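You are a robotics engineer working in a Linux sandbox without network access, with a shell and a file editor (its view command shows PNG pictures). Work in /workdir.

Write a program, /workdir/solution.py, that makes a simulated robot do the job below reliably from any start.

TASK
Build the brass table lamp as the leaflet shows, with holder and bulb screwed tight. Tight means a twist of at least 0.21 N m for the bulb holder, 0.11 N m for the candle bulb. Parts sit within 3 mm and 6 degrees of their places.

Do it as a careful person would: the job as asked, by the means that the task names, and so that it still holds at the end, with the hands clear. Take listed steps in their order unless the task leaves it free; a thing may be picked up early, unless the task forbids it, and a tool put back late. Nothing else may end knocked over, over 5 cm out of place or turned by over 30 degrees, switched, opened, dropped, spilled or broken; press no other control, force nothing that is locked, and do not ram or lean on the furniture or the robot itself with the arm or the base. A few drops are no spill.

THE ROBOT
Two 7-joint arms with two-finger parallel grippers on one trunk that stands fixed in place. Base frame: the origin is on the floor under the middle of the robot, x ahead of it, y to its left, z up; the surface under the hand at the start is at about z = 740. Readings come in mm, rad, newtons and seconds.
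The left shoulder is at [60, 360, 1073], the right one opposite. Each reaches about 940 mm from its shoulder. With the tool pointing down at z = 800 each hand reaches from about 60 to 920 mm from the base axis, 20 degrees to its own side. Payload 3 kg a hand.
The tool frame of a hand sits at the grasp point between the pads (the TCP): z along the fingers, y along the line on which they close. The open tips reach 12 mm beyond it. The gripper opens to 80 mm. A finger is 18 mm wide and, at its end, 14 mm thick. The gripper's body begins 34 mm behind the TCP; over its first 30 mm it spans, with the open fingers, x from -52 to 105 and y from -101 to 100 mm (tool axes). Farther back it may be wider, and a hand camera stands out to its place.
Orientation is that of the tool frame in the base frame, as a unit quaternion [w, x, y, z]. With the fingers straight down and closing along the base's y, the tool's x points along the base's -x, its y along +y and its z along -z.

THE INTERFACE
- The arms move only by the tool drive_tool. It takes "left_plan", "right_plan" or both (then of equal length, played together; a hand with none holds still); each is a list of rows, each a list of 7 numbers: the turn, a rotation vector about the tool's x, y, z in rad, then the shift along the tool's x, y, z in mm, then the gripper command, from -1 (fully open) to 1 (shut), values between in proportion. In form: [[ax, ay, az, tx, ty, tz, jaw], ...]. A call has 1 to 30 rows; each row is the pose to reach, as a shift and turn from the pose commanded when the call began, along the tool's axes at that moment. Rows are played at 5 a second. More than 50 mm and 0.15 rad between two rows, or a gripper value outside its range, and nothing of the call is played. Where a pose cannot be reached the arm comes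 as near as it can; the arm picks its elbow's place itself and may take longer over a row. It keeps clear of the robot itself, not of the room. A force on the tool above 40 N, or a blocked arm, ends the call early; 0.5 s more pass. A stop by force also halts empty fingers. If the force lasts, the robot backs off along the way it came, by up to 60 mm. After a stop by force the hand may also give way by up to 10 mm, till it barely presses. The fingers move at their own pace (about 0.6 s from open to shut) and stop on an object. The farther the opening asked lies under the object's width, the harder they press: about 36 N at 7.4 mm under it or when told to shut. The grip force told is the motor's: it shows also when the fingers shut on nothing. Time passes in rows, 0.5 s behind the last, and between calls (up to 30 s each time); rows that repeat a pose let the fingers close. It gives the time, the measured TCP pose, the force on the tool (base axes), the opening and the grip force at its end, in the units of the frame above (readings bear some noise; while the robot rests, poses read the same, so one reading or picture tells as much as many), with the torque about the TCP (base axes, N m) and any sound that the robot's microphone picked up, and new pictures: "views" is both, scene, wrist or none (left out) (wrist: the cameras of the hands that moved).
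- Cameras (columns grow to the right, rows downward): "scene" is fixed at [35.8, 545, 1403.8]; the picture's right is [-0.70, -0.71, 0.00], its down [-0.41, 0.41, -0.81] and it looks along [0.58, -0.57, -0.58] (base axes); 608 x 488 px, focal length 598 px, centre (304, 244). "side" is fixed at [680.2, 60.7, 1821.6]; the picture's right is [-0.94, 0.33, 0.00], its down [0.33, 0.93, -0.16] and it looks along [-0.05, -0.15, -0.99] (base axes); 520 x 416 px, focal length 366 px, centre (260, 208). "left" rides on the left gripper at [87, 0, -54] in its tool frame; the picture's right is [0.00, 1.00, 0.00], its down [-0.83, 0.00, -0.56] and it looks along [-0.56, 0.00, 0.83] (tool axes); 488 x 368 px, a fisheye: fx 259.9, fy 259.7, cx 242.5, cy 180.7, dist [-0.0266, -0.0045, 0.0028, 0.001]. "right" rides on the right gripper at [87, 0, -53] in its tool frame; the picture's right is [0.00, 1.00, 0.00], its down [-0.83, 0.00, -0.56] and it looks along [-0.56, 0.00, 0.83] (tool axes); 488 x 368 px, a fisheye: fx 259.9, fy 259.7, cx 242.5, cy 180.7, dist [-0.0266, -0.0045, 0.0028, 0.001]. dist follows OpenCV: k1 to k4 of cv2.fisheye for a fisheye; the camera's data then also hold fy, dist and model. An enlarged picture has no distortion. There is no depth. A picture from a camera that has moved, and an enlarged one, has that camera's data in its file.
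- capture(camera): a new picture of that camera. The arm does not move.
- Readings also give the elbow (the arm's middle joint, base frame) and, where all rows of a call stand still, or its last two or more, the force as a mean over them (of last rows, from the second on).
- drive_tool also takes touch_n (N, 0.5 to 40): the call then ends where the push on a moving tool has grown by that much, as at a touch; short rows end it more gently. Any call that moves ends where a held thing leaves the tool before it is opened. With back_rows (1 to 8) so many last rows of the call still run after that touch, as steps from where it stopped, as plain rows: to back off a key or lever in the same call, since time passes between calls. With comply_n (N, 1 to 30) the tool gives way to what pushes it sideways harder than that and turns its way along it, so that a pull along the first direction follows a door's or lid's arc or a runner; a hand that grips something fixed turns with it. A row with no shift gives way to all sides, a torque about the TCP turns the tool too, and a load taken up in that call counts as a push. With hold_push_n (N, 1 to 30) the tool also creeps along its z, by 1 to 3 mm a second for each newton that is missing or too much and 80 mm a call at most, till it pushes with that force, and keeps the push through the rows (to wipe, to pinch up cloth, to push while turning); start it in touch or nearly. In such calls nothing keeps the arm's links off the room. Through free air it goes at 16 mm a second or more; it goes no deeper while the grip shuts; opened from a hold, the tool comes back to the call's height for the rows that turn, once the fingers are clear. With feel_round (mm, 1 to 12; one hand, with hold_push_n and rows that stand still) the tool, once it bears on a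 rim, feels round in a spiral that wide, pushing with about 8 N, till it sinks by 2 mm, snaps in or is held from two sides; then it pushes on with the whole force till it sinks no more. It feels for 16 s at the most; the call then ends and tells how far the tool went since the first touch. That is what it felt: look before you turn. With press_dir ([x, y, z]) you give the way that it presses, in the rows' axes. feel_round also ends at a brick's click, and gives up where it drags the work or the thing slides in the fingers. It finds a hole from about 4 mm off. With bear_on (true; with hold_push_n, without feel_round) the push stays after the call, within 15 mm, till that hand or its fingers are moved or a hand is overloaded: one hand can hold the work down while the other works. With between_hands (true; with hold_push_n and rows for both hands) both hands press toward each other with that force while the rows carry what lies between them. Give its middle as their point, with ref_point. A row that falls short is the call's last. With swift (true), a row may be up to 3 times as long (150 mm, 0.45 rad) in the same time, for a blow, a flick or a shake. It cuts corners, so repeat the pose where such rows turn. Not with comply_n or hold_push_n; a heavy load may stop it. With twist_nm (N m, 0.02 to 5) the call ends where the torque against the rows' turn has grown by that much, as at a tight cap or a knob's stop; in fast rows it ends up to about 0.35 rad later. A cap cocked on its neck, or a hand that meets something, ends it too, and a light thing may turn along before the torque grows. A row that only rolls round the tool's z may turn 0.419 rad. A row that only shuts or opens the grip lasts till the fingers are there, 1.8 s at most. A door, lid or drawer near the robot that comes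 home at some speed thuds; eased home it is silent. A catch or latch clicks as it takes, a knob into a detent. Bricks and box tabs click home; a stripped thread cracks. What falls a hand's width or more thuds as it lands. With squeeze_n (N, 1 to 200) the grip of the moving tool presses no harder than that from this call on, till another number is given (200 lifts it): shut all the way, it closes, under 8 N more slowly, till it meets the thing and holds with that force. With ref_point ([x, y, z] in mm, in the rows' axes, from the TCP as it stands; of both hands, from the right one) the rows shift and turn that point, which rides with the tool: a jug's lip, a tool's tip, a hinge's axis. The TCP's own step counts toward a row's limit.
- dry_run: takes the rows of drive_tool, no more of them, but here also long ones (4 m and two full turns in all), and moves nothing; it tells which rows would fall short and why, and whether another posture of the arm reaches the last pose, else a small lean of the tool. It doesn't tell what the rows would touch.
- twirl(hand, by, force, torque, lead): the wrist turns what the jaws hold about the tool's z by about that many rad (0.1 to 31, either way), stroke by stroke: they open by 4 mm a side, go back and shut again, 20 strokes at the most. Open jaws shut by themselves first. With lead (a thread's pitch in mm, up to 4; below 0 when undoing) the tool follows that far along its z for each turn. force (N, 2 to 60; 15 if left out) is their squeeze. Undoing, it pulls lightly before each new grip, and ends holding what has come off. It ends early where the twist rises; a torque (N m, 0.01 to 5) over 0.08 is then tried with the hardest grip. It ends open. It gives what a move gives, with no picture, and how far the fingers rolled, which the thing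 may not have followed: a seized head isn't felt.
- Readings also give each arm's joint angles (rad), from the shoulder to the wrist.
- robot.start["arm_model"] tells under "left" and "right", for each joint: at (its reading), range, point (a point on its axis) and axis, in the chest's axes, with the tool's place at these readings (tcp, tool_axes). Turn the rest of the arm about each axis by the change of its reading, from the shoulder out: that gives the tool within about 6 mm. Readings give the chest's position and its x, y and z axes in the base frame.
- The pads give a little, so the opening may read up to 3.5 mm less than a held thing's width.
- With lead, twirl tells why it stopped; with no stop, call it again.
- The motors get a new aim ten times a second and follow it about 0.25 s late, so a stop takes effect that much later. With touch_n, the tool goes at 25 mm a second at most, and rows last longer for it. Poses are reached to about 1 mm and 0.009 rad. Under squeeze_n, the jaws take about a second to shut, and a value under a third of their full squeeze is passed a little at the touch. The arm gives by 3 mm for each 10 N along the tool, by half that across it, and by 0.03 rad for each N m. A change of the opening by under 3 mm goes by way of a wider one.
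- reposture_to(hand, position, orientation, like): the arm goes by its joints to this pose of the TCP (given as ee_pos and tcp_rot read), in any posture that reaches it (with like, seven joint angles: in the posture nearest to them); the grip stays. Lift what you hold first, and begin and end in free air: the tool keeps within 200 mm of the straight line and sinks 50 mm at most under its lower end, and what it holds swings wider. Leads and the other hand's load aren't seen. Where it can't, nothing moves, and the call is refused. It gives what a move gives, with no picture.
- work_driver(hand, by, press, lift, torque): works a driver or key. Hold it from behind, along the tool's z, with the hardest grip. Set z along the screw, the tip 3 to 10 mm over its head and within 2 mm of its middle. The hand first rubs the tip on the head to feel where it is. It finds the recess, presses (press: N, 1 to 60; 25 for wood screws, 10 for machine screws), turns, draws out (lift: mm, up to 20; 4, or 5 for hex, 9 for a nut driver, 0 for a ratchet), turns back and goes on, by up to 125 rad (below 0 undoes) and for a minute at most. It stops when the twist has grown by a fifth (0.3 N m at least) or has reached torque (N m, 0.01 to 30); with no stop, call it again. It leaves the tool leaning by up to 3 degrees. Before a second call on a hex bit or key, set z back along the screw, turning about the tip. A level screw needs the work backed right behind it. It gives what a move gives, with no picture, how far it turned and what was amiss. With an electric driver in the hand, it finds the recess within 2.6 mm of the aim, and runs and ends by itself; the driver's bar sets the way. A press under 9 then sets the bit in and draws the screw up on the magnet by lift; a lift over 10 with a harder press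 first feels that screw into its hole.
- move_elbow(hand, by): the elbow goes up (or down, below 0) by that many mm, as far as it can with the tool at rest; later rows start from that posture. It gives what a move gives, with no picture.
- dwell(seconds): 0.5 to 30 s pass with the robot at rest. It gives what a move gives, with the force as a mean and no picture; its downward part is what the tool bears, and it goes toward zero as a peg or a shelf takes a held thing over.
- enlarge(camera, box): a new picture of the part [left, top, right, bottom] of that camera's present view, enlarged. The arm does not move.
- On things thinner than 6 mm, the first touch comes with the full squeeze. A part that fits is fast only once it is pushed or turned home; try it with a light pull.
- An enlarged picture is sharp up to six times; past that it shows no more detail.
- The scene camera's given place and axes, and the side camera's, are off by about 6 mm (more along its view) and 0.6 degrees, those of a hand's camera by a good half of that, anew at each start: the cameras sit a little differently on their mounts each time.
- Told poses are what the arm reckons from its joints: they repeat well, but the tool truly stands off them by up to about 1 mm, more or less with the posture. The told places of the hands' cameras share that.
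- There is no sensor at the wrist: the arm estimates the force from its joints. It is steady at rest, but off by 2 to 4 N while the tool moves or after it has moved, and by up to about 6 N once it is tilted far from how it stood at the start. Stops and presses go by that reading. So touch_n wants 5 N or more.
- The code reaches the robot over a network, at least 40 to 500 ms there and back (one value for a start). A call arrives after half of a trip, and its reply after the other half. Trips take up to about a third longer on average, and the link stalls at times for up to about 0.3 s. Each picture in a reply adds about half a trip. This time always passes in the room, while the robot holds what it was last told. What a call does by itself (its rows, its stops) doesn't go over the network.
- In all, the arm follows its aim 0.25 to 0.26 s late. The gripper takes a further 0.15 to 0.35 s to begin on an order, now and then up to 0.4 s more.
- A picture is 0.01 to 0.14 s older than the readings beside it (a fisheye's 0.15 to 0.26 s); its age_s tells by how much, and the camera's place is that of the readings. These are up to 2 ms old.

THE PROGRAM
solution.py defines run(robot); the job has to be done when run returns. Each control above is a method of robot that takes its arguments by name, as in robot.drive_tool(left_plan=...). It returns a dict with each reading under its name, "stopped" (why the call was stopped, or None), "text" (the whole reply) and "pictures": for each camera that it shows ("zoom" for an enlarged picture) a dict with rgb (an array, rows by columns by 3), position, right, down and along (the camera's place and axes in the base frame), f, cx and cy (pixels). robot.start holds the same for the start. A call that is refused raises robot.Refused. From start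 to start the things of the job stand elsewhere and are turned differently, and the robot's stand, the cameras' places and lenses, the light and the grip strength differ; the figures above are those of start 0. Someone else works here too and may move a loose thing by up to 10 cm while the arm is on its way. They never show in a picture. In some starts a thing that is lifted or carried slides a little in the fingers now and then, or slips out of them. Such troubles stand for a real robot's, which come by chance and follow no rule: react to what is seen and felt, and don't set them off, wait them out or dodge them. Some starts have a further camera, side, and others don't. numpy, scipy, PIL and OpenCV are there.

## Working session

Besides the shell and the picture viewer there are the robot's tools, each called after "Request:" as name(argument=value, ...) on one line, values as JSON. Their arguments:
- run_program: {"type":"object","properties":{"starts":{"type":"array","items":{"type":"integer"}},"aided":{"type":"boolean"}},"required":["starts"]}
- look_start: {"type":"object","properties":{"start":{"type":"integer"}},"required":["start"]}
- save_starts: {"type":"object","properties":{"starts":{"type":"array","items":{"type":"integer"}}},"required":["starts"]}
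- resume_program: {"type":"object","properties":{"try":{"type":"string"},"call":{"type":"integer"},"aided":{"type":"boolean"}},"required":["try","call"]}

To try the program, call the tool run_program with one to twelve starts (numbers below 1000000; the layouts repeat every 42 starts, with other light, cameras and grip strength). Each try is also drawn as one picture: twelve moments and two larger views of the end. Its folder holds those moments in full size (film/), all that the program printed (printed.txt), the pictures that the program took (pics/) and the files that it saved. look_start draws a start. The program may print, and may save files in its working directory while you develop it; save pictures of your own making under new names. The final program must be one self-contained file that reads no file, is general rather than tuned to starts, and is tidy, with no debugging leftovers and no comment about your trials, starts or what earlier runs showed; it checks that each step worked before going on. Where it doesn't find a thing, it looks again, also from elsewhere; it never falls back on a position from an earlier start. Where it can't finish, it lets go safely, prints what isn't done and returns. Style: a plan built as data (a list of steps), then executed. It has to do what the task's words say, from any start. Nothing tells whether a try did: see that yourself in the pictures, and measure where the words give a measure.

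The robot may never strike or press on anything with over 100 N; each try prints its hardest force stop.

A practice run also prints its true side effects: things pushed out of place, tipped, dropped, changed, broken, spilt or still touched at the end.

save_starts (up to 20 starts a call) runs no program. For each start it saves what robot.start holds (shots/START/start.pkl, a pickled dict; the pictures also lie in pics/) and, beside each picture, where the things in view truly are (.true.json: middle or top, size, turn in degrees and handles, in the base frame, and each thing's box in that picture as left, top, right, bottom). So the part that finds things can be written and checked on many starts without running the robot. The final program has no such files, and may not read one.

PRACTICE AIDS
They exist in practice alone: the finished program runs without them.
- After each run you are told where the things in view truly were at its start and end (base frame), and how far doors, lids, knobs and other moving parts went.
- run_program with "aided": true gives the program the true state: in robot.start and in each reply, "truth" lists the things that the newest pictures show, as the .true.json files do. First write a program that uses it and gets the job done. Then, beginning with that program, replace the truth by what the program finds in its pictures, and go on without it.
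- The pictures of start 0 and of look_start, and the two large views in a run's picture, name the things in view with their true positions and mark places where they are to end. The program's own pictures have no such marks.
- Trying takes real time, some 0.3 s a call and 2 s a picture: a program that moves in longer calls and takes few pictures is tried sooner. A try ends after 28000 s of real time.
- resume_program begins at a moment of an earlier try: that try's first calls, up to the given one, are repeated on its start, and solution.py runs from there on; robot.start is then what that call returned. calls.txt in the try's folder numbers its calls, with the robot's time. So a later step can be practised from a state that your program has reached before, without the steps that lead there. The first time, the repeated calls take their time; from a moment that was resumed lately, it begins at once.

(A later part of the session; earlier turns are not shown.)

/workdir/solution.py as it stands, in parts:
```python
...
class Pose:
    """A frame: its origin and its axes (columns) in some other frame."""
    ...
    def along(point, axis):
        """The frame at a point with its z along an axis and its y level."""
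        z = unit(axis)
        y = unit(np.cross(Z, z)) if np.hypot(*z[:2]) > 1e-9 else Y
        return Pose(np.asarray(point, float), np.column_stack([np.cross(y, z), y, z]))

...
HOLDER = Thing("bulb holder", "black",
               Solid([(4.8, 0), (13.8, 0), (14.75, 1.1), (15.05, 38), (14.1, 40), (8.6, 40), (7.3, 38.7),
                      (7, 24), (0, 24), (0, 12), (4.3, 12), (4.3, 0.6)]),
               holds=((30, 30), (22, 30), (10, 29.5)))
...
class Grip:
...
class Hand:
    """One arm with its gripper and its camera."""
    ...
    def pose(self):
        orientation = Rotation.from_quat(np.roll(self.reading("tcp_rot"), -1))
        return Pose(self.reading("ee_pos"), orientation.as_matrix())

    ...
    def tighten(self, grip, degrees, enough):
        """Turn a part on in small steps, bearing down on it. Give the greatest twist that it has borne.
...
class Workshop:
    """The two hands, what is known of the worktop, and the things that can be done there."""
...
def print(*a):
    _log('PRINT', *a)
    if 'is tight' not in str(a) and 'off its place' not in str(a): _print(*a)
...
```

```bash
cd /workdir; cat dev/build.sh; head -5 runs/040_start373/log.txt | cut -c1-150; head -3 runs/041_start373/log.txt | cut -c1-150; for r in 040 041; do awk '{print}' runs/${r}_start373/calls.txt | wc -l; tail -n 1 runs/${r}_start373/log.txt; done; grep -n 'resum\|repeat' runs/04[01]_start373/calls.txt | head; awk '$2>1015 && $2<1060' runs/037_start373/calls.txt | head -40
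```

```text
#!/bin/bash
# ./build.sh [debug]  -> ../solution.py
cd /workdir/dev; cat src/*.py > ../solution.py
if [ -n "$1" ]; then cat debug.py >> ../solution.py; fi
python3 -m py_compile ../solution.py
   0    0.0 measure_grip right
   1    0.0    fit_held 0.2s score 0.25 chimney at [ 720.2  -43.8 1057. ] tilt 12.4 | err [ 0.2 10.2 13. ] true tilt 15
   4 1023.3    search_held 3.5s score 0.36 chimney at [ 719.6  -54.  1043.9] tilt 14.7 | err [  8.6   4.  -50.1] true tilt 15
   4 1023.3    held [14.  -1.5 63.5] axis deg [-14.4   2.2] gap 48.5 j [ 10.  39.  30.  53. -18.  92. -47.]
   5 1023.3 measure_foot right 
   0    0.0 measure_grip right
   1    0.0    fit_held 0.2s score 0.10 chimney at [ 382.8 -440.9 1055.9] tilt 0.9 | err [53.8 -0.9 -6.1] true tilt 63
   4 1053.9    search_held 2.9s score 0.53 chimney at [ 330.3 -440.5 1061.1] tilt 62.8 | err [  1.3  -0.5 -50.9] true tilt 63
469
  23 1060.7 end cpu 6
483
  27 1102.0 end cpu 6
441 1017.5 s drive_tool
442 1017.7 s enlarge
443 1019.8 s drive_tool
444 1020.0 s enlarge
445 1023.4 s drive_tool
446 1027.2 s drive_tool
447 1028.5 s drive_tool
448 1029.6 s drive_tool
449 1039.8 s drive_tool
450 1041.1 s drive_tool
451 1042.3 s drive_tool
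452 1047.6 s drive_tool
453 1049.3 s drive_tool
454 1050.7 s reposture_to
455 1050.9 s dry_run
456 1051.2 s dry_run
457 1056.4 s drive_tool
458 1056.6 s enlarge
459 1058.7 s drive_tool
460 1058.9 s enlarge
```

```bash
cd /workdir; sed -n '438,450p' runs/040_start373/calls.txt; echo; sed -n '450,460p' runs/041_start373/calls.txt; cd dev; ./build.sh debug; cat res373.py >> ../solution.py; python -m py_compile ../solution.py; python lint.py
```

```text
438 1012.0 s drive_tool
439 1012.3 s dry_run
440 1012.5 s dry_run
441 1017.5 s drive_tool
442 1017.7 s enlarge
443 1019.8 s drive_tool
444 1020.0 s enlarge
445 1020.3 s capture
446 1020.6 s capture
447 1020.9 s enlarge
448 1021.5 s capture
449 1023.3 s drive_tool
450 1023.5 s capture

450 1041.1 s drive_tool
451 1042.3 s drive_tool
452 1047.6 s drive_tool
453 1049.3 s drive_tool
454 1050.7 s reposture_to
455 1050.9 s capture
456 1051.2 s capture
457 1051.5 s enlarge
458 1052.1 s capture
459 1053.9 s drive_tool
460 1054.1 s capture
free unused {'_pose'}
unused def __mul__
edges unused {'_eye'}
get_bearings unused {'_step'}
clear_away unused {'_step'}
```

Request:
resume_program(try="037_start373", call=444, aided=true)

```text
start 373: the program ran to its end; ended at 1063 s after 25 calls; force stops 0; side effects: none; picture: runs/043_start373/film.png
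truly, at the start (base frame, mm): lamp foot middle [720.0, -41.0, 821.0], turned 130.0 degrees; lamp collar middle [487.0, 24.0, 751.0], turned -155.0 degrees; fluted column middle [538.0, 282.0, 768.0], turned 82.0 degrees; china bead middle [556.0, -54.0, 753.0], turned -1.0 degrees; wooden sleeve middle [605.0, 178.0, 760.0], turned -150.0 degrees; brass cup middle [583.0, -418.0, 756.0], turned -88.0 degrees; glass chimney middle [651.0, -315.0, 806.0], turned -136.0 degrees; pleated shade middle [797.0, -405.0, 795.0], turned -178.0 degrees; bulb holder middle [577.0, 14.0, 760.0], turned 144.0 degrees; candle bulb middle [522.0, -246.0, 775.0], turned -91.0 degrees; peg board middle [650.0, 150.0, 751.0], turned -90.0 degrees; parts board middle [711.0, -310.0, 754.0], turned -90.0 degrees
truly, at the end (base frame, mm): lamp foot middle [720.0, -40.0, 821.0], turned 126.0 degrees; lamp collar middle [721.0, -39.0, 775.0], turned 150.0 degrees; fluted column middle [720.0, -40.0, 814.0], turned 48.0 degrees; china bead middle [720.0, -39.0, 855.0], turned -4.0 degrees; wooden sleeve middle [720.0, -40.0, 878.0], turned -175.0 degrees; brass cup middle [721.0, -40.0, 895.0], turned -43.0 degrees; glass chimney middle [720.0, -40.0, 948.0], turned -143.0 degrees; pleated shade middle [797.0, -405.0, 795.0], turned -178.0 degrees; bulb holder middle [720.0, -40.0, 912.0], turned 106.0 degrees; candle bulb middle [720.0, -40.0, 951.0], turned -70.0 degrees
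chimney on
```

Request:
resume_program(try="037_start373", call=454, aided=true)

```text
start 373: the program ran to its end; ended at 1104 s after 29 calls; force stops 0; side effects: none; picture: runs/044_start373/film.png
truly, at the start (base frame, mm): lamp foot middle [720.0, -41.0, 821.0], turned 130.0 degrees; lamp collar middle [487.0, 24.0, 751.0], turned -155.0 degrees; fluted column middle [538.0, 282.0, 768.0], turned 82.0 degrees; china bead middle [556.0, -54.0, 753.0], turned -1.0 degrees; wooden sleeve middle [605.0, 178.0, 760.0], turned -150.0 degrees; brass cup middle [583.0, -418.0, 756.0], turned -88.0 degrees; glass chimney middle [651.0, -315.0, 806.0], turned -136.0 degrees; pleated shade middle [797.0, -405.0, 795.0], turned -178.0 degrees; bulb holder middle [577.0, 14.0, 760.0], turned 144.0 degrees; candle bulb middle [522.0, -246.0, 775.0], turned -91.0 degrees; peg board middle [650.0, 150.0, 751.0], turned -90.0 degrees; parts board middle [711.0, -310.0, 754.0], turned -90.0 degrees
truly, at the end (base frame, mm): lamp foot middle [720.0, -40.0, 821.0], turned 126.0 degrees; lamp collar middle [721.0, -39.0, 775.0], turned 150.0 degrees; fluted column middle [720.0, -40.0, 814.0], turned 48.0 degrees; china bead middle [720.0, -39.0, 855.0], turned -4.0 degrees; wooden sleeve middle [720.0, -40.0, 878.0], turned -175.0 degrees; brass cup middle [721.0, -39.0, 895.0], turned -43.0 degrees; glass chimney middle [720.0, -40.0, 948.0], turned -79.0 degrees; pleated shade middle [797.0, -405.0, 795.0], turned -178.0 degrees; bulb holder middle [720.0, -40.0, 912.0], turned 106.0 degrees; candle bulb middle [720.0, -40.0, 951.0], turned -70.0 degrees
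first the chimney has swung round in the fingers
chimney on
```

```bash
cd /workdir/dev; ./build.sh; cp ../solution.py v4_solution.py; rm -rf src_v4; cp -r src src_v4; md5sum ../solution.py; wc ../solution.py; grep -n -i 'truth\|debug\|pickle\|open(\|start [0-9]\|trial\|earlier run\|TODO' ../solution.py | grep -v 'hand.open(\|def open(\|self.open(' ; awk 'length>112' ../solution.py | wc -l; cat src/70_run.py
```

```text
e8c53731c5e5da8a3f2489b480a2ccb3  ../solution.py
 1941 11342 92301 ../solution.py
0


PLAN = [
    Step("Find the foot and the parts", Workshop.get_bearings),
    Step("Slide the collar onto the rod", Workshop.put_on, COLLAR, 24),
    Step("Slide the column on, narrow end up", Workshop.put_on, COLUMN, 46),
    Step("Slide the bead on", Workshop.put_on, BEAD, 102),
    Step("Slide the sleeve on", Workshop.put_on, SLEEVE, 128),
    Step("Slide the cup on, open side up", Workshop.put_on, CUP, 148),
    Step("Screw the bulb holder tight", Workshop.screw_in, HOLDER, 152, Thread(1.25, 4.7, 0.21, 3)),
    Step("Screw the bulb tight", Workshop.screw_in, BULB, 176, Thread(2.9, 9.0, 0.11, 2)),
    Step("Stand the chimney in the cup", Workshop.put_on, CHIMNEY, 152),
    Step("Set the shade on the chimney", Workshop.put_on, SHADE, 194, leeway=1.9),
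    Step("Take the hands away", Workshop.clear_away),
]


def run(robot):
    workshop = Workshop(robot)
    for number, step in enumerate(PLAN):
        if not workshop.do(step):
            workshop.give_up()
            print("Not done: " + "; ".join(left.title for left in PLAN[number:]) + ".")
            return
    print("The lamp is built.")
```

Request:
run_program(starts=[427,431,434,444,448,459,420,422,435,436,442,457])

```text
start 427: the program ran to its end; ended at 1603 s after 812 calls; force stops 0; side effects: none; picture: runs/045_start427/film.png
truly, at the start (base frame, mm): lamp foot middle [558.0, -94.0, 821.0], turned -62.0 degrees; lamp collar middle [396.0, -6.0, 751.0], turned 129.0 degrees; fluted column middle [618.0, 222.0, 768.0], turned 83.0 degrees; china bead middle [683.0, -28.0, 753.0], turned -43.0 degrees; wooden sleeve middle [690.0, -113.0, 750.0], turned 39.0 degrees; brass cup middle [399.0, -191.0, 747.0], turned -174.0 degrees; glass chimney middle [428.0, -284.0, 796.0], turned 120.0 degrees; pleated shade middle [638.0, -488.0, 793.0], turned -144.0 degrees; bulb holder middle [333.0, -326.0, 760.0], turned -108.0 degrees; candle bulb middle [723.0, -237.0, 785.0], turned -176.0 degrees; peg board middle [550.0, 100.0, 751.0], turned -90.0 degrees; parts board middle [609.0, -342.0, 754.0], turned -89.0 degrees; leaflet middle [837.0, 35.0, 873.0], turned -88.0 degrees
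truly, at the end (base frame, mm): lamp foot middle [558.0, -93.0, 821.0], turned -63.0 degrees; lamp collar middle [558.0, -93.0, 775.0], turned 117.0 degrees; fluted column middle [558.0, -94.0, 814.0], turned 62.0 degrees; china bead middle [558.0, -93.0, 855.0], turned -95.0 degrees; wooden sleeve middle [559.0, -93.0, 878.0], turned 99.0 degrees; brass cup middle [559.0, -94.0, 895.0], turned -166.0 degrees; glass chimney middle [559.0, -93.0, 948.0], turned 140.0 degrees; pleated shade middle [559.0, -93.0, 981.0], turned -148.0 degrees; bulb holder middle [558.0, -93.0, 912.0], turned -95.0 degrees; candle bulb middle [558.0, -93.0, 951.0], turned -158.0 degrees; parts board middle [609.0, -342.0, 754.0], turned -89.0 degrees
Slide the collar onto the rod: the collar is not where it was.
Screw the bulb holder tight: the left arm did not get through.
The bulb holder is tight at 0.40 N m.
The bulb is tight at 0.31 N m.
Set the shade on the chimney: the shade has slipped from the fingers.
Set the shade on the chimney: the shade has slipped from the fingers.
The lamp is built.

start 431: the program ran to its end; ended at 1048 s after 504 calls; force stops 0; side effects: none; picture: runs/045_start431/film.png
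truly, at the start (base frame, mm): lamp foot middle [593.0, -8.0, 821.0], turned -97.0 degrees; lamp collar middle [722.0, 238.0, 751.0], turned -115.0 degrees; fluted column middle [627.0, 354.0, 768.0], turned 169.0 degrees; china bead middle [401.0, -6.0, 753.0], turned -115.0 degrees; wooden sleeve middle [484.0, 236.0, 750.0], turned 95.0 degrees; brass cup middle [716.0, 47.0, 747.0], turned 64.0 degrees; glass chimney middle [336.0, -137.0, 796.0], turned -177.0 degrees; pleated shade middle [767.0, -309.0, 794.0], turned 111.0 degrees; bulb holder middle [467.0, 108.0, 760.0], turned -46.0 degrees; candle bulb middle [631.0, -292.0, 785.0], turned 158.0 degrees; peg board middle [594.0, 197.0, 751.0], turned -89.0 degrees; parts board middle [647.0, -254.0, 754.0], turned -80.0 degrees
truly, at the end (base frame, mm): lamp foot middle [593.0, -8.0, 821.0], turned -97.0 degrees; lamp collar middle [594.0, -8.0, 775.0], turned -176.0 degrees; fluted column middle [594.0, -8.0, 814.0], turned 138.0 degrees; china bead middle [593.0, -8.0, 855.0], turned -123.0 degrees; wooden sleeve middle [594.0, -8.0, 878.0], turned 61.0 degrees; brass cup middle [594.0, -8.0, 895.0], turned 3.0 degrees; glass chimney middle [593.0, -9.0, 948.0], turned -177.0 degrees; pleated shade middle [594.0, -8.0, 981.0], turned -152.0 degrees; bulb holder middle [593.0, -8.0, 912.0], turned -85.0 degrees; candle bulb middle [593.0, -8.0, 951.0], turned -172.0 degrees
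The bulb holder is tight at 0.51 N m.
The bulb is tight at 0.39 N m.
The lamp is built.

start 434: the program ran to its end; ended at 1029 s after 516 calls; force stops 0; side effects: none; picture: runs/045_start434/film.png
truly, at the start (base frame, mm): lamp foot middle [598.0, -93.0, 821.0], turned 23.0 degrees; lamp collar middle [387.0, -31.0, 751.0], turned -98.0 degrees; fluted column middle [369.0, 65.0, 768.0], turned -96.0 degrees; china bead middle [544.0, 255.0, 753.0], turned -30.0 degrees; wooden sleeve middle [704.0, 120.0, 750.0], turned -77.0 degrees; brass cup middle [688.0, -236.0, 757.0], turned -151.0 degrees; glass chimney middle [342.0, -348.0, 796.0], turned -24.0 degrees; pleated shade middle [644.0, -422.0, 797.0], turned 11.0 degrees; bulb holder middle [435.0, -163.0, 760.0], turned 175.0 degrees; candle bulb middle [439.0, -318.0, 775.0], turned -33.0 degrees; parts board middle [590.0, -315.0, 754.0], turned -90.0 degrees; peg board middle [550.0, 100.0, 751.0], turned -90.0 degrees; leaflet middle [871.0, -40.0, 873.0], turned -84.0 degrees
truly, at the end (base frame, mm): lamp foot middle [598.0, -93.0, 821.0], turned 22.0 degrees; lamp collar middle [598.0, -92.0, 775.0], turned -108.0 degrees; fluted column middle [598.0, -93.0, 814.0], turned -124.0 degrees; china bead middle [599.0, -93.0, 855.0], turned -52.0 degrees; wooden sleeve middle [599.0, -93.0, 878.0], turned -128.0 degrees; brass cup middle [599.0, -93.0, 895.0], turned -132.0 degrees; glass chimney middle [599.0, -93.0, 948.0], turned 46.0 degrees; pleated shade middle [599.0, -93.0, 981.0], turned 52.0 degrees; bulb holder middle [598.0, -93.0, 912.0], turned 157.0 degrees; candle bulb middle [598.0, -93.0, 951.0], turned -3.0 degrees; parts board middle [590.0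, -315.0, 754.0], turned -90.0 degrees
The bulb holder is tight at 0.49 N m.
The bulb is tight at 0.47 N m.
The lamp is built.

start 444: the program ran to its end; ended at 1258 s after 561 calls; force stops 0; side effects: none; picture: runs/045_start444/film.png
truly, at the start (base frame, mm): lamp foot middle [633.0, -8.0, 821.0], turned -92.0 degrees; lamp collar middle [527.0, 132.0, 751.0], turned -164.0 degrees; fluted column middle [847.0, -48.0, 768.0], turned 19.0 degrees; china bead middle [745.0, 92.0, 753.0], turned -52.0 degrees; wooden sleeve middle [440.0, 190.0, 750.0], turned 134.0 degrees; brass cup middle [478.0, -99.0, 747.0], turned -53.0 degrees; glass chimney middle [642.0, -151.0, 806.0], turned -122.0 degrees; pleated shade middle [726.0, -318.0, 797.0], turned 44.0 degrees; bulb holder middle [741.0, -55.0, 760.0], turned 149.0 degrees; candle bulb middle [499.0, 16.0, 775.0], turned -58.0 degrees; parts board middle [698.0, -253.0, 754.0], turned -97.0 degrees; peg board middle [650.0, 200.0, 751.0], turned -90.0 degrees
truly, at the end (base frame, mm): lamp foot middle [633.0, -8.0, 821.0], turned -94.0 degrees; lamp collar middle [633.0, -8.0, 775.0], turned -116.0 degrees; fluted column middle [633.0, -8.0, 814.0], turned 86.0 degrees; china bead middle [632.0, -8.0, 855.0], turned -22.0 degrees; wooden sleeve middle [633.0, -7.0, 878.0], turned 120.0 degrees; brass cup middle [633.0, -7.0, 895.0], turned -55.0 degrees; glass chimney middle [633.0, -8.0, 948.0], turned -101.0 degrees; pleated shade middle [634.0, -7.0, 981.0], turned 74.0 degrees; bulb holder middle [633.0, -8.0, 912.0], turned 179.0 degrees; candle bulb middle [633.0, -8.0, 951.0], turned -80.0 degrees
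Slide the bead on: the bead is not where it was.
The bulb holder is tight at 0.37 N m.
The bulb is tight at 0.40 N m.
The lamp is built.

start 448: the program ran to its end; ended at 1018 s after 521 calls; force stops 0; side effects: none; picture: runs/045_start448/film.png
truly, at the start (base frame, mm): lamp foot middle [422.0, -51.0, 821.0], turned 69.0 degrees; lamp collar middle [682.0, 171.0, 761.0], turned -4.0 degrees; fluted column middle [567.0, -77.0, 768.0], turned 165.0 degrees; china bead middle [419.0, 121.0, 753.0], turned -3.0 degrees; wooden sleeve middle [453.0, 218.0, 750.0], turned -92.0 degrees; brass cup middle [316.0, -305.0, 747.0], turned -118.0 degrees; glass chimney middle [561.0, -191.0, 806.0], turned 19.0 degrees; pleated shade middle [659.0, -419.0, 794.0], turned -29.0 degrees; bulb holder middle [353.0, -189.0, 760.0], turned 1.0 degrees; candle bulb middle [434.0, -189.0, 775.0], turned -134.0 degrees; peg board middle [600.0, 146.0, 751.0], turned -102.0 degrees; parts board middle [595.0, -288.0, 754.0], turned -87.0 degrees; leaflet middle [900.0, -81.0, 873.0], turned -85.0 degrees
truly, at the end (base frame, mm): lamp foot middle [421.0, -51.0, 821.0], turned 68.0 degrees; lamp collar middle [421.0, -51.0, 775.0], turned -55.0 degrees; fluted column middle [422.0, -51.0, 814.0], turned 146.0 degrees; china bead middle [422.0, -51.0, 855.0], turned -24.0 degrees; wooden sleeve middle [421.0, -52.0, 878.0], turned -132.0 degrees; brass cup middle [421.0, -51.0, 895.0], turned -110.0 degrees; glass chimney middle [422.0, -51.0, 948.0], turned 39.0 degrees; pleated shade middle [422.0, -50.0, 981.0], turned -31.0 degrees; bulb holder middle [421.0, -51.0, 912.0], turned 16.0 degrees; candle bulb middle [421.0, -51.0, 951.0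], turned -105.0 degrees; parts board middle [595.0, -288.0, 754.0], turned -87.0 degrees
The bulb holder is tight at 0.29 N m.
The bulb is tight at 0.31 N m.
The lamp is built.

start 459: the program ran to its end; ended at 1065 s after 500 calls; force stops 0; side effects: none; picture: runs/045_start459/film.png
truly, at the start (base frame, mm): lamp foot middle [517.0, -41.0, 821.0], turned 125.0 degrees; lamp collar middle [804.0, 135.0, 751.0], turned 28.0 degrees; fluted column middle [754.0, -50.0, 768.0], turned -99.0 degrees; china bead middle [661.0, 78.0, 763.0], turned 149.0 degrees; wooden sleeve middle [684.0, -48.0, 750.0], turned -99.0 degrees; brass cup middle [563.0, -206.0, 747.0], turned -86.0 degrees; glass chimney middle [836.0, 45.0, 796.0], turned -149.0 degrees; pleated shade middle [808.0, -425.0, 794.0], turned -135.0 degrees; bulb holder middle [658.0, -246.0, 770.0], turned -104.0 degrees; candle bulb middle [624.0, -175.0, 775.0], turned -97.0 degrees; peg board middle [641.0, 160.0, 751.0], turned -96.0 degrees; parts board middle [755.0, -280.0, 754.0], turned -92.0 degrees
truly, at the end (base frame, mm): lamp foot middle [517.0, -41.0, 821.0], turned 125.0 degrees; lamp collar middle [517.0, -41.0, 775.0], turned 7.0 degrees; fluted column middle [517.0, -42.0, 814.0], turned -89.0 degrees; china bead middle [517.0, -41.0, 855.0], turned 137.0 degrees; wooden sleeve middle [516.0, -41.0, 878.0], turned -66.0 degrees; brass cup middle [517.0, -41.0, 895.0], turned -47.0 degrees; glass chimney middle [517.0, -41.0, 948.0], turned 151.0 degrees; pleated shade middle [517.0, -41.0, 981.0], turned -142.0 degrees; bulb holder middle [517.0, -41.0, 912.0], turned 96.0 degrees; candle bulb middle [517.0, -42.0, 951.0], turned -78.0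 degrees
The bulb holder is tight at 0.42 N m.
The bulb is tight at 0.29 N m.
The lamp is built.

start 420: the program ran to its end; ended at 1026 s after 522 calls; force stops 0; side effects: none; picture: runs/045_start420/film.png
truly, at the start (base frame, mm): lamp foot middle [567.0, -7.0, 821.0], turned -104.0 degrees; lamp collar middle [473.0, 160.0, 751.0], turned 171.0 degrees; fluted column middle [602.0, 216.0, 778.0], turned -129.0 degrees; china bead middle [705.0, 37.0, 753.0], turned -159.0 degrees; wooden sleeve middle [458.0, -27.0, 750.0], turned 20.0 degrees; brass cup middle [504.0, -339.0, 753.0], turned 123.0 degrees; glass chimney middle [672.0, -172.0, 806.0], turned -173.0 degrees; pleated shade middle [720.0, -299.0, 797.0], turned 104.0 degrees; bulb holder middle [572.0, -221.0, 770.0], turned -39.0 degrees; candle bulb middle [477.0, -132.0, 775.0], turned -179.0 degrees; peg board middle [636.0, 228.0, 751.0], turned -91.0 degrees; parts board middle [648.0, -255.0, 754.0], turned -89.0 degrees; leaflet middle [934.0, 98.0, 873.0], turned -95.0 degrees
truly, at the end (base frame, mm): lamp foot middle [567.0, -7.0, 821.0], turned -104.0 degrees; lamp collar middle [567.0, -7.0, 775.0], turned 166.0 degrees; fluted column middle [567.0, -7.0, 814.0], turned -150.0 degrees; china bead middle [568.0, -7.0, 855.0], turned -162.0 degrees; wooden sleeve middle [568.0, -7.0, 878.0], turned 38.0 degrees; brass cup middle [568.0, -7.0, 895.0], turned -157.0 degrees; glass chimney middle [567.0, -7.0, 948.0], turned -153.0 degrees; pleated shade middle [566.0, -6.0, 981.0], turned 134.0 degrees; bulb holder middle [567.0, -7.0, 912.0], turned -46.0 degrees; candle bulb middle [567.0, -7.0, 951.0], turned -171.0 degrees
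The bulb holder is tight at 0.39 N m.
The bulb is tight at 0.43 N m.
The lamp is built.

start 422: the program ran to its end; ended at 1200 s after 580 calls; force stops 0; side effects: none; picture: runs/045_start422/film.png
truly, at the start (base frame, mm): lamp foot middle [680.0, 18.0, 821.0], turned 154.0 degrees; lamp collar middle [492.0, 219.0, 751.0], turned 60.0 degrees; fluted column middle [720.0, 267.0, 753.0], turned -91.0 degrees; china bead middle [613.0, 349.0, 753.0], turned 5.0 degrees; wooden sleeve middle [429.0, -15.0, 750.0], turned -92.0 degrees; brass cup middle [538.0, -37.0, 747.0], turned 83.0 degrees; glass chimney middle [461.0, 52.0, 796.0], turned -61.0 degrees; pleated shade middle [693.0, -342.0, 796.0], turned -3.0 degrees; bulb holder middle [768.0, -82.0, 755.0], turned -31.0 degrees; candle bulb middle [572.0, -379.0, 775.0], turned -101.0 degrees; parts board middle [629.0, -225.0, 754.0], turned -88.0 degrees; peg board middle [600.0, 200.0, 751.0], turned -90.0 degrees
truly, at the end (base frame, mm): lamp foot middle [681.0, 22.0, 821.0], turned 147.0 degrees; lamp collar middle [681.0, 23.0, 775.0], turned -18.0 degrees; fluted column middle [682.0, 23.0, 814.0], turned -152.0 degrees; china bead middle [682.0, 22.0, 855.0], turned -31.0 degrees; wooden sleeve middle [682.0, 22.0, 878.0], turned -150.0 degrees; brass cup middle [682.0, 23.0, 895.0], turned 75.0 degrees; glass chimney middle [682.0, 24.0, 948.0], turned -61.0 degrees; pleated shade middle [682.0, 22.0, 981.0], turned -17.0 degrees; bulb holder middle [681.0, 22.0, 912.0], turned -20.0 degrees
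The bulb holder is tight at 0.44 N m.
The bulb is tight at 0.41 N m.
The lamp is built.

start 435: the program ran to its end; ended at 1098 s after 508 calls; force stops 0; side effects: none; picture: runs/045_start435/film.png
truly, at the start (base frame, mm): lamp foot middle [384.0, 58.0, 821.0], turned -23.0 degrees; lamp collar middle [380.0, 201.0, 751.0], turned 85.0 degrees; fluted column middle [666.0, 63.0, 768.0], turned -25.0 degrees; china bead middle [410.0, 346.0, 753.0], turned -113.0 degrees; wooden sleeve middle [681.0, 243.0, 750.0], turned 22.0 degrees; brass cup middle [434.0, -113.0, 747.0], turned 93.0 degrees; glass chimney middle [626.0, 31.0, 765.0], turned 1.0 degrees; pleated shade middle [646.0, -226.0, 797.0], turned 77.0 degrees; bulb holder middle [548.0, 66.0, 760.0], turned 12.0 degrees; candle bulb middle [722.0, -43.0, 775.0], turned -56.0 degrees; peg board middle [550.0, 250.0, 751.0], turned -90.0 degrees; leaflet middle [870.0, -10.0, 873.0], turned -92.0 degrees; parts board middle [590.0, -165.0, 754.0], turned -90.0 degrees
truly, at the end (base frame, mm): lamp foot middle [384.0, 58.0, 821.0], turned -23.0 degrees; lamp collar middle [385.0, 58.0, 775.0], turned 76.0 degrees; fluted column middle [384.0, 58.0, 814.0], turned -103.0 degrees; china bead middle [384.0, 58.0, 855.0], turned -149.0 degrees; wooden sleeve middle [385.0, 58.0, 878.0], turned -1.0 degrees; brass cup middle [384.0, 58.0, 895.0], turned 172.0 degrees; glass chimney middle [384.0, 58.0, 948.0], turned 29.0 degrees; pleated shade middle [383.0, 59.0, 981.0], turned 117.0 degrees; bulb holder middle [384.0, 58.0, 912.0], turned -59.0 degrees; candle bulb middle [384.0, 58.0, 951.0], turned 12.0 degrees; peg board middle [550.0, 250.0, 751.0], turned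 -90.0 degrees
The bulb holder is tight at 0.55 N m.
The bulb is tight at 0.36 N m.
The lamp is built.

start 436: the program ran to its end; ended at 1092 s after 528 calls; force stops 0; side effects: none; picture: runs/045_start436/film.png
truly, at the start (base frame, mm): lamp foot middle [540.0, 50.0, 821.0], turned -90.0 degrees; lamp collar middle [701.0, 146.0, 751.0], turned 41.0 degrees; fluted column middle [533.0, 209.0, 778.0], turned 43.0 degrees; china bead middle [368.0, 268.0, 757.0], turned -84.0 degrees; wooden sleeve middle [693.0, 247.0, 750.0], turned -104.0 degrees; brass cup middle [334.0, -180.0, 747.0], turned 108.0 degrees; glass chimney middle [398.0, 76.0, 796.0], turned -168.0 degrees; pleated shade middle [650.0, -286.0, 797.0], turned -97.0 degrees; bulb holder middle [646.0, 14.0, 760.0], turned -139.0 degrees; candle bulb middle [428.0, -138.0, 775.0], turned 5.0 degrees; parts board middle [605.0, -185.0, 754.0], turned -95.0 degrees; peg board middle [472.0, 264.0, 751.0], turned -103.0 degrees; leaflet middle [888.0, 22.0, 873.0], turned -92.0 degrees
truly, at the end (base frame, mm): lamp foot middle [540.0, 50.0, 821.0], turned -91.0 degrees; lamp collar middle [539.0, 50.0, 775.0], turned 20.0 degrees; fluted column middle [539.0, 51.0, 814.0], turned 23.0 degrees; china bead middle [540.0, 50.0, 855.0], turned 51.0 degrees; wooden sleeve middle [540.0, 50.0, 878.0], turned -126.0 degrees; brass cup middle [540.0, 51.0, 895.0], turned 116.0 degrees; glass chimney middle [540.0, 51.0, 948.0], turned -179.0 degrees; pleated shade middle [540.0, 51.0, 981.0], turned -67.0 degrees; bulb holder middle [540.0, 50.0, 912.0], turned 157.0 degrees; candle bulb middle [540.0, 50.0, 951.0], turned 4.0 degrees; peg board middle [472.0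, 264.0, 751.0], turned -103.0 degrees
The bulb holder is tight at 0.64 N m.
The bulb is tight at 0.38 N m.
The lamp is built.

start 442: the program ran to its end; ended at 1136 s after 556 calls; force stops 0; side effects: none; picture: runs/045_start442/film.png
truly, at the start (base frame, mm): lamp foot middle [661.0, 58.0, 821.0], turned -90.0 degrees; lamp collar middle [687.0, 397.0, 751.0], turned 62.0 degrees; fluted column middle [604.0, 246.0, 778.0], turned 116.0 degrees; china bead middle [533.0, 54.0, 753.0], turned -75.0 degrees; wooden sleeve middle [784.0, 127.0, 750.0], turned 76.0 degrees; brass cup middle [399.0, -153.0, 747.0], turned 111.0 degrees; glass chimney middle [758.0, -15.0, 765.0], turned 170.0 degrees; pleated shade middle [798.0, -279.0, 793.0], turned 97.0 degrees; bulb holder middle [421.0, 19.0, 760.0], turned 150.0 degrees; candle bulb middle [620.0, -340.0, 775.0], turned -32.0 degrees; parts board middle [657.0, -208.0, 754.0], turned -89.0 degrees; peg board middle [603.0, 239.0, 751.0], turned -97.0 degrees; leaflet middle [952.0, 49.0, 873.0], turned -79.0 degrees
truly, at the end (base frame, mm): lamp foot middle [661.0, 58.0, 821.0], turned -91.0 degrees; lamp collar middle [661.0, 58.0, 775.0], turned 21.0 degrees; fluted column middle [661.0, 57.0, 814.0], turned 94.0 degrees; china bead middle [661.0, 59.0, 855.0], turned -97.0 degrees; wooden sleeve middle [662.0, 58.0, 878.0], turned -36.0 degrees; brass cup middle [662.0, 58.0, 895.0], turned 108.0 degrees; glass chimney middle [661.0, 58.0, 948.0], turned -53.0 degrees; pleated shade middle [661.0, 58.0, 981.0], turned 170.0 degrees; bulb holder middle [661.0, 58.0, 912.0], turned 131.0 degrees
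Slide the cup on, open side up: the cup is not where it was.
The bulb holder is tight at 0.46 N m.
The bulb is tight at 0.37 N m.
The lamp is built.

start 457: the program ran to its end; ended at 1043 s after 502 calls; force stops 0; side effects: none; picture: runs/045_start457/film.png
truly, at the start (base frame, mm): lamp foot middle [720.0, -41.0, 821.0], turned 130.0 degrees; lamp collar middle [487.0, 24.0, 751.0], turned -155.0 degrees; fluted column middle [538.0, 282.0, 768.0], turned 82.0 degrees; china bead middle [556.0, -54.0, 753.0], turned -1.0 degrees; wooden sleeve middle [605.0, 178.0, 760.0], turned -150.0 degrees; brass cup middle [583.0, -418.0, 756.0], turned -88.0 degrees; glass chimney middle [651.0, -315.0, 806.0], turned -136.0 degrees; pleated shade middle [797.0, -405.0, 795.0], turned -178.0 degrees; bulb holder middle [577.0, 14.0, 760.0], turned 144.0 degrees; candle bulb middle [522.0, -246.0, 775.0], turned -91.0 degrees; peg board middle [650.0, 150.0, 751.0], turned -90.0 degrees; parts board middle [711.0, -310.0, 754.0], turned -90.0 degrees
truly, at the end (base frame, mm): lamp foot middle [720.0, -40.0, 821.0], turned 128.0 degrees; lamp collar middle [720.0, -40.0, 775.0], turned 152.0 degrees; fluted column middle [719.0, -41.0, 814.0], turned 49.0 degrees; china bead middle [720.0, -41.0, 855.0], turned -4.0 degrees; wooden sleeve middle [719.0, -41.0, 878.0], turned -173.0 degrees; brass cup middle [719.0, -41.0, 895.0], turned -42.0 degrees; glass chimney middle [720.0, -40.0, 948.0], turned -106.0 degrees; pleated shade middle [719.0, -40.0, 981.0], turned 148.0 degrees; bulb holder middle [720.0, -40.0, 912.0], turned 114.0 degrees; candle bulb middle [720.0, -40.0, 951.0], turned -71.0 degrees
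The bulb holder is tight at 0.59 N m.
The bulb is tight at 0.39 N m.
The lamp is built.
```

View /workdir/runs/045_start427/film.png

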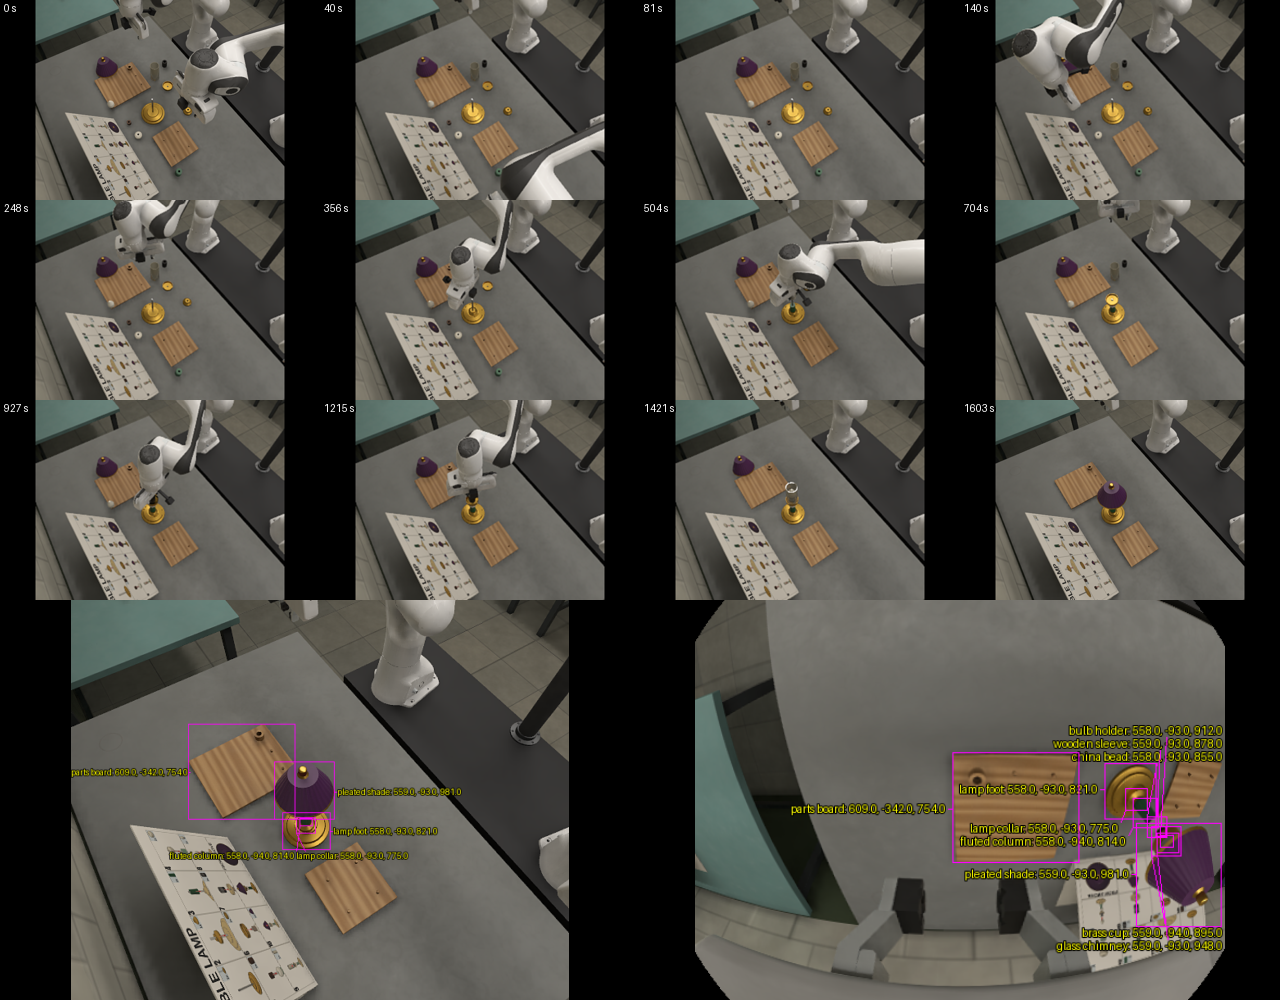

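```bash
cd /workdir; sed -n '/def twirl/,$p' dev/src/40_arms.py; grep -n twirl runs/045_start448/calls.txt; cat runs/045_start427/printed.txt
```

```text
    def twirl(self, by, lead, torque):
        """Spin a part along its thread, ending with the fingers open. Tell whether it has come home."""
        reply = self.link.call("twirl", hand=self.name, by=by, force=15, lead=lead, torque=torque)
        self.grip, self.jaw = None, 1 - self.gap / 40
        return "rose to the torque" in reply["text"]

    def nudge(self, degrees):
        """Turn the tool a little about its axis and read the twist against that."""
        self.drive([self.pose.rolled(degrees)])
        return self.reading("torque")[2]

    def tighten(self, grip, degrees, enough):
        """Turn a part on in small steps, bearing down on it. Give the greatest twist that it has borne.

        The arm reads twists with an offset and with much noise: the offset is taken with the
        fingers open, and three readings in a row count as one.
        """
        self.move(Pose(self.pose.p, pointing(self.easy_yaw(self.pose.p) + 25, self.pose.axis)), 40)
        idle = np.mean([self.nudge(degrees) for _ in range(6)][2:])
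        twists, borne = [], 0.0
        self.shut(grip, 200)
        try:
            self.move(self.pose.shifted(-2.5 * Z))
            while len(twists) < 12 and (borne < enough or len(twists) < 6):
                twists.append(self.nudge(degrees) - idle)
                borne = max(borne, sum(twists[-3:]) / 3)
        finally:
            self.open(grip.opening)
        self.move(self.pose.shifted(2.5 * Z))
        return borne

    # Looking

    def view(self, picture):
        return View(picture, self.camera, self.pose, self.gap)

    def wide_view(self):
        return self.view(self.link.call("capture", camera=self.name)["pictures"][self.name])

    def close_view(self, points, margin):
        """An enlarged picture of these points, with a margin of some millimetres round them."""
        lens = self.view(self.lens)
        pixels = lens.project(points)
        half = max(np.ptp(pixels, axis=0).max() / 2 + margin * lens.scale(points.mean(0)), 40)
        size = np.array(lens.rgb.shape[1::-1])
        half = min(half, size.min() / 2)
        centre = np.clip((pixels.min(0) + pixels.max(0)) / 2, half, size - half)
        box = np.r_[centre - half, centre + half].astype(int).tolist()
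        return self.view(self.link.call("enlarge", camera=self.name, box=box)["pictures"]["zoom"])
332:332 598.8 s twirl
333:333 650.8 s twirl
398:398 797.0 s twirl
399:399 835.9 s twirl
Slide the collar onto the rod: the collar is not where it was.
Screw the bulb holder tight: the left arm did not get through.
The bulb holder is tight at 0.40 N m.
The bulb is tight at 0.31 N m.
Set the shade on the chimney: the shade has slipped from the fingers.
Set the shade on the chimney: the shade has slipped from the fingers.
The lamp is built.
```

```bash
cd /workdir; sed -n '328,364p' runs/045_start448/calls.txt | tr '\n' ';'; echo; cat dev/probe.py | head -40; sed -n '1,150p' dev/src/40_arms.py
```

```text
328 530.2 s drive_tool;329 531.3 s drive_tool;330 532.5 s drive_tool;331 533.9 s drive_tool;332 598.8 s twirl;333 650.8 s twirl;334 653.0 s drive_tool;335 654.1 s drive_tool;336 655.4 s drive_tool;337 656.6 s drive_tool;338 657.7 s drive_tool;339 658.9 s drive_tool;340 660.0 s drive_tool;341 661.4 s drive_tool;342 662.5 s drive_tool;343 663.7 s drive_tool;344 664.8 s drive_tool;345 666.0 s drive_tool;346 667.1 s drive_tool;347 668.3 s drive_tool;348 669.4 s drive_tool;349 670.6 s drive_tool;350 671.7 s drive_tool;351 672.9 s drive_tool;352 674.0 s drive_tool;353 675.2 s drive_tool;354 676.3 s drive_tool;355 677.7 s drive_tool;356 678.8 s drive_tool;357 680.6 s drive_tool;358 680.7 s dry_run;359 682.7 s drive_tool;360 682.7 s enlarge;361 682.9 s dry_run;362 686.9 s drive_tool;363 686.9 s enlarge;364 689.0 s drive_tool;
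import pickle, numpy as np
def run(robot):
    out=[robot.capture(camera='right')]
    for _ in range(2):
        r=robot.drive_tool(right_plan=[[0,0,0,0,0,-25,1],[0,0,0,0,0,-50,1],[0,0,0,0,0,-50,1],[0,0,0,0,0,-50,1]],views='none')
        out.append(dict(r,**{k:v for k,v in robot.capture(camera='right').items() if k in('pictures','truth')}))
        print(r['right_ee_pos'],[t for t in out[-1].get('truth',[]) if 'chimney' in t['name']])
    out[0]=dict(robot.start,pictures=out[0]['pictures'])
    pickle.dump(out,open('probe.pkl','wb'))


# --------------------------------------------------------------------------- the arms

class Trouble(Exception):
    """Something went otherwise than planned."""


class Link:
    """The robot, with its newest readings."""

    def __init__(self, robot):
        self.robot = robot
        self.readings = dict(robot.start)

    def call(self, control, **arguments):
        try:
            reply = getattr(self.robot, control)(**arguments)
        except self.robot.Refused as refusal:
            raise Trouble(f"{control} was refused: {refusal}") from refusal
        self.readings.update(reply)
        return reply


def pointing(yaw, direction=-Z):
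    """Axes of a tool that points in a direction, with its camera looking toward a yaw."""
    return swing(-Z, direction) @ turn(Z * np.radians(yaw)) @ np.diag([-1.0, 1.0, -1.0])


@dataclass(frozen=True, eq=False)
class Grip:
    part: Thing
    held: Pose              # the part's pose in the tool's frame
    width: float            # the part's width between the pads
    opening: float          # how far the fingers open to take it and to let it go
    cost: float
    jams: int = 0           # how often the part, held so, has not gone down into its place

    @property
    def axial(self):
        """Whether the part's axis is that of the tool, so that the wrist can screw it."""
        return angle(self.held.axis, -Z) < 3.5 and np.linalg.norm(self.held.inward(np.zeros(3))[:2]) < 1.5


class Hand:
    """One arm with its gripper and its camera."""

    def __init__(self, link, name, side):
        self.link, self.name, self.side = link, name, side
        start = link.readings
        self.shoulder = np.add(start["chest position"], start["arm_model"][name]["point"][0])
        self.lens = start["pictures"][name]
        axes = Rotation.from_matrix(np.column_stack([self.lens[key] for key in ("right", "down", "along")]))
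        self.camera = Camera(self.pose.inverse() * Pose(np.array(self.lens["position"]), axes.as_matrix()))
        self.rest = Pose(np.array([380.0, 440 * side, 1100]), pointing(0))
        self.jaw = -1.0
        self.grip = None

    def reading(self, key):
        return np.array(self.link.readings[f"{self.name}_{key}"], float)

    @property
    def pose(self):
        orientation = Rotation.from_quat(np.roll(self.reading("tcp_rot"), -1))
        return Pose(self.reading("ee_pos"), orientation.as_matrix())

    @property
    def gap(self):
        return float(self.reading("finger_gap"))

    # What the arm can do

    def easy_yaw(self, point):
        """The yaw at which the last joint is in the middle of its range, with the tool at a point."""
        x, y, _ = point - self.shoulder
        return np.degrees(np.arctan2(y, x)) - 45 * self.side

    def yaw(self, pose):
        """The tool's yaw, counted the way round that the last joint allows."""
        x, y, _ = swing(pose.axis, -Z) @ -pose.R[:, 0]
        easy = self.easy_yaw(pose.p)
        return easy + (np.degrees(np.arctan2(y, x)) - easy + 180) % 360 - 180

    def limb(self, pose):
        """Rough places of the last joint, the wrist and the elbow, with the tool at a pose."""
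        last = pose.p - HAND_LENGTH * pose.axis
        hinge = unit(np.cross(Z, last - self.shoulder))
        slope = np.cross(hinge, Z) - 0.4 * Z
        wrist = last - WRIST_OFFSET * unit(slope - (slope @ pose.axis) * pose.axis)
        span = np.linalg.norm(wrist - self.shoulder)
        toward = (wrist - self.shoulder) / span
        along = min((UPPER_ARM ** 2 - FOREARM ** 2 + span ** 2) / (2 * span), UPPER_ARM)
        aside = np.sqrt(max(UPPER_ARM ** 2 - along ** 2, 0))
        return last, wrist, self.shoulder + along * toward + aside * unit(np.cross(toward, hinge))

    def balls(self, pose):
        """Centres and radii of balls that cover the arm behind the gripper, however its wrist swings.

        The forearm joins the wrist by a plate on the side toward the robot's middle.
        """
        last, wrist, elbow = self.limb(pose)
        inward = self.side * unit(np.cross(pose.axis, last - wrist))
        balls = [(pose.p - 125 * pose.axis, 58), (pose.p - 165 * pose.axis, 70), (last, 58)]
        balls += [(last + turn(swung * pose.axis) @ (wrist + aside * inward - last), radius)
                  for swung in (-0.8, 0, 0.8) for aside, radius in ((0, 58), (78, 66))]
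        balls += [(wrist + t * (elbow - wrist) + aside * inward, 70)
                  for t, aside in ((0.2, 0), (0.25, 60), (0.45, 25), (0.65, 0))]
        return tuple(map(np.array, zip(*balls)))

    def span(self, pose):
        return np.linalg.norm(self.limb(pose)[1] - self.shoulder)

    def strain(self, pose):
        """How awkward a pose is for the arm; infinite if it is out of reach."""
        _, wrist, elbow = self.limb(pose)
        span = np.linalg.norm(wrist - self.shoulder)
        twist = abs(self.yaw(pose) - self.easy_yaw(pose.p))
        lean = angle(pose.axis, -Z)
        hinge = unit(np.cross(Z, wrist - self.shoulder))
        bend = pose.axis @ np.cross(hinge, unit(wrist - elbow))
        straight = bend < 0 or (lean > 40 and np.hypot(bend, pose.axis @ hinge) < 0.45)
        if not 215 < span < UPPER_ARM + FOREARM - 6 or twist > 140 or straight:
            return np.inf
        folding = np.exp((span - 700) / 15) + np.exp((240 - span) / 15)
        return (twist / 120) ** 4 + folding + lean / 20 * max(0.6 - bend, 0)

    def drawn_in(self, pose, span):
        """A pose moved on its level toward the shoulder, till the arm spans no more than so much."""
        x, y, z = self.limb(pose)[1] - self.shoulder
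        excess = np.hypot(x, y) - np.sqrt(max(span ** 2 - z ** 2, 0))
        return pose.shifted(-max(excess, 0) * unit([x, y, 0]))

    def way(self, start, end, step=40.0):
        """Poses that lead from one pose to another, at most a step apart."""
        yaws, axes = (self.yaw(start), self.yaw(end)), (start.axis, end.axis)
        turning = 1.15 * (abs(yaws[1] - yaws[0]) + angle(*axes))
        count = int(max(np.linalg.norm(end.p - start.p), 5 * turning) / step) + 1
        lean = rotvec(swing(*axes))
        return [Pose(start.p + t * (end.p - start.p),
                     pointing(np.interp(t, (0, 1), yaws), turn(t * lean) @ axes[0]))
                for t in np.arange(1, count + 1) / count]

    def plan(self, poses):
        """The rows that lead through these poses, as the argument of a call."""
        back = self.pose.inverse()
        steps = [back * pose for pose in poses]
        return {f"{self.name}_plan": [np.r_[rotvec(step.R), step.p, self.jaw].tolist() for step in steps]}

    def can_pass(self, stations):
        """Whether the robot itself finds these poses in reach, one after the other."""
```

```bash
cd /workdir/dev; cat > res448.py <<'EOF'

def run(robot):
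    st = robot.start = dict(robot.start)
    st['pictures'] = {h: robot.capture(camera=h)['pictures'][h] for h in ('left', 'right')}
    st.setdefault('arm_model', {h: dict(point=[p]) for h, p in {'left': [60.0, 360.0, 0.0], 'right': [60.0, -360.0, 0.0]}.items()})
    w = Workshop(robot)
    hand = min(w.hands, key=lambda h: h.pose.p[2])
    hand.jaw = 1 - hand.gap / 40
    def yaws():
        T = {t['name']: t for t in robot.capture(camera='scene')['truth']}
        T.update({t['name']: t for t in robot.capture(camera=hand.name)['truth']})
        return [T[n]['yaw'] if n in T else None for n in ('bulb holder', 'lamp foot')]
    print(hand.name, hand.pose.p, hand.gap, 'before', yaws())
    grip = Grip(HOLDER, Pose.along(20 * Z, -Z), 30, hand.gap, 0)
    old = Hand.nudge
    for k in range(3):
        rs = []
        Hand.nudge = lambda s, d: (rs.append(old(s, d)), rs[-1])[1]
        t = hand.tighten(grip, 3, 9)
        print('twist %.2f' % t, np.round(rs, 2).tolist(), yaws())
EOF
./build.sh; cat res448.py >> ../solution.py
```

```text
(no output)
```

Request:
resume_program(try="045_start448", call=356, aided=true)

```text
start 448: the program ran to its end; ended at 765 s after 79 calls; force stops 0; side effects: none; picture: runs/046_start448/film.png
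truly, at the start (base frame, mm): lamp foot middle [422.0, -51.0, 821.0], turned 69.0 degrees; lamp collar middle [682.0, 171.0, 761.0], turned -4.0 degrees; fluted column middle [567.0, -77.0, 768.0], turned 165.0 degrees; china bead middle [419.0, 121.0, 753.0], turned -3.0 degrees; wooden sleeve middle [453.0, 218.0, 750.0], turned -92.0 degrees; brass cup middle [316.0, -305.0, 747.0], turned -118.0 degrees; glass chimney middle [561.0, -191.0, 806.0], turned 19.0 degrees; pleated shade middle [659.0, -419.0, 794.0], turned -29.0 degrees; bulb holder middle [353.0, -189.0, 760.0], turned 1.0 degrees; candle bulb middle [434.0, -189.0, 775.0], turned -134.0 degrees; peg board middle [600.0, 146.0, 751.0], turned -102.0 degrees; parts board middle [595.0, -288.0, 754.0], turned -87.0 degrees; leaflet middle [900.0, -81.0, 873.0], turned -85.0 degrees
truly, at the end (base frame, mm): lamp foot middle [421.0, -50.0, 821.0], turned 67.0 degrees; lamp collar middle [421.0, -50.0, 775.0], turned -56.0 degrees; fluted column middle [421.0, -51.0, 814.0], turned 145.0 degrees; china bead middle [421.0, -50.0, 855.0], turned -26.0 degrees; wooden sleeve middle [421.0, -51.0, 878.0], turned -133.0 degrees; brass cup middle [420.0, -50.0, 895.0], turned -111.0 degrees; glass chimney middle [561.0, -191.0, 806.0], turned 19.0 degrees; pleated shade middle [659.0, -419.0, 794.0], turned -29.0 degrees; bulb holder middle [421.0, -50.0, 912.0], turned 12.0 degrees; candle bulb middle [434.0, -189.0, 775.0], turned -134.0 degrees; peg board middle [600.0, 146.0, 751.0], turned -102.0 degrees; parts board middle [595.0, -288.0, 754.0], turned -87.0 degrees
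right [421.3 -50.9 923.5] 44.5 before [18.0, 68.0]
twist 0.34 [0.03, 0.12, -0.05, -0.03, 0.03, 0.05, 0.38, 0.22, 0.33, 0.44, 0.24, 0.03, 0.15, 0.28, 0.19, 0.12, 0.37, 0.42] [15.0, 67.0]
twist 0.47 [0.05, 0.04, -0.04, -0.04, 0.03, 0.02, 0.46, 0.5, 0.43, 0.27, 0.31, 0.32, 0.14, 0.13, 0.3, 0.39, 0.37, 0.32] [14.0, 67.0]
twist 0.34 [0.03, 0.02, 0.17, 0.15, 0.09, 0.02, 0.11, 0.41, 0.57, 0.36, 0.23, 0.35, 0.38, 0.12, 0.12, 0.31, 0.2, 0.25] [12.0, 67.0]
```

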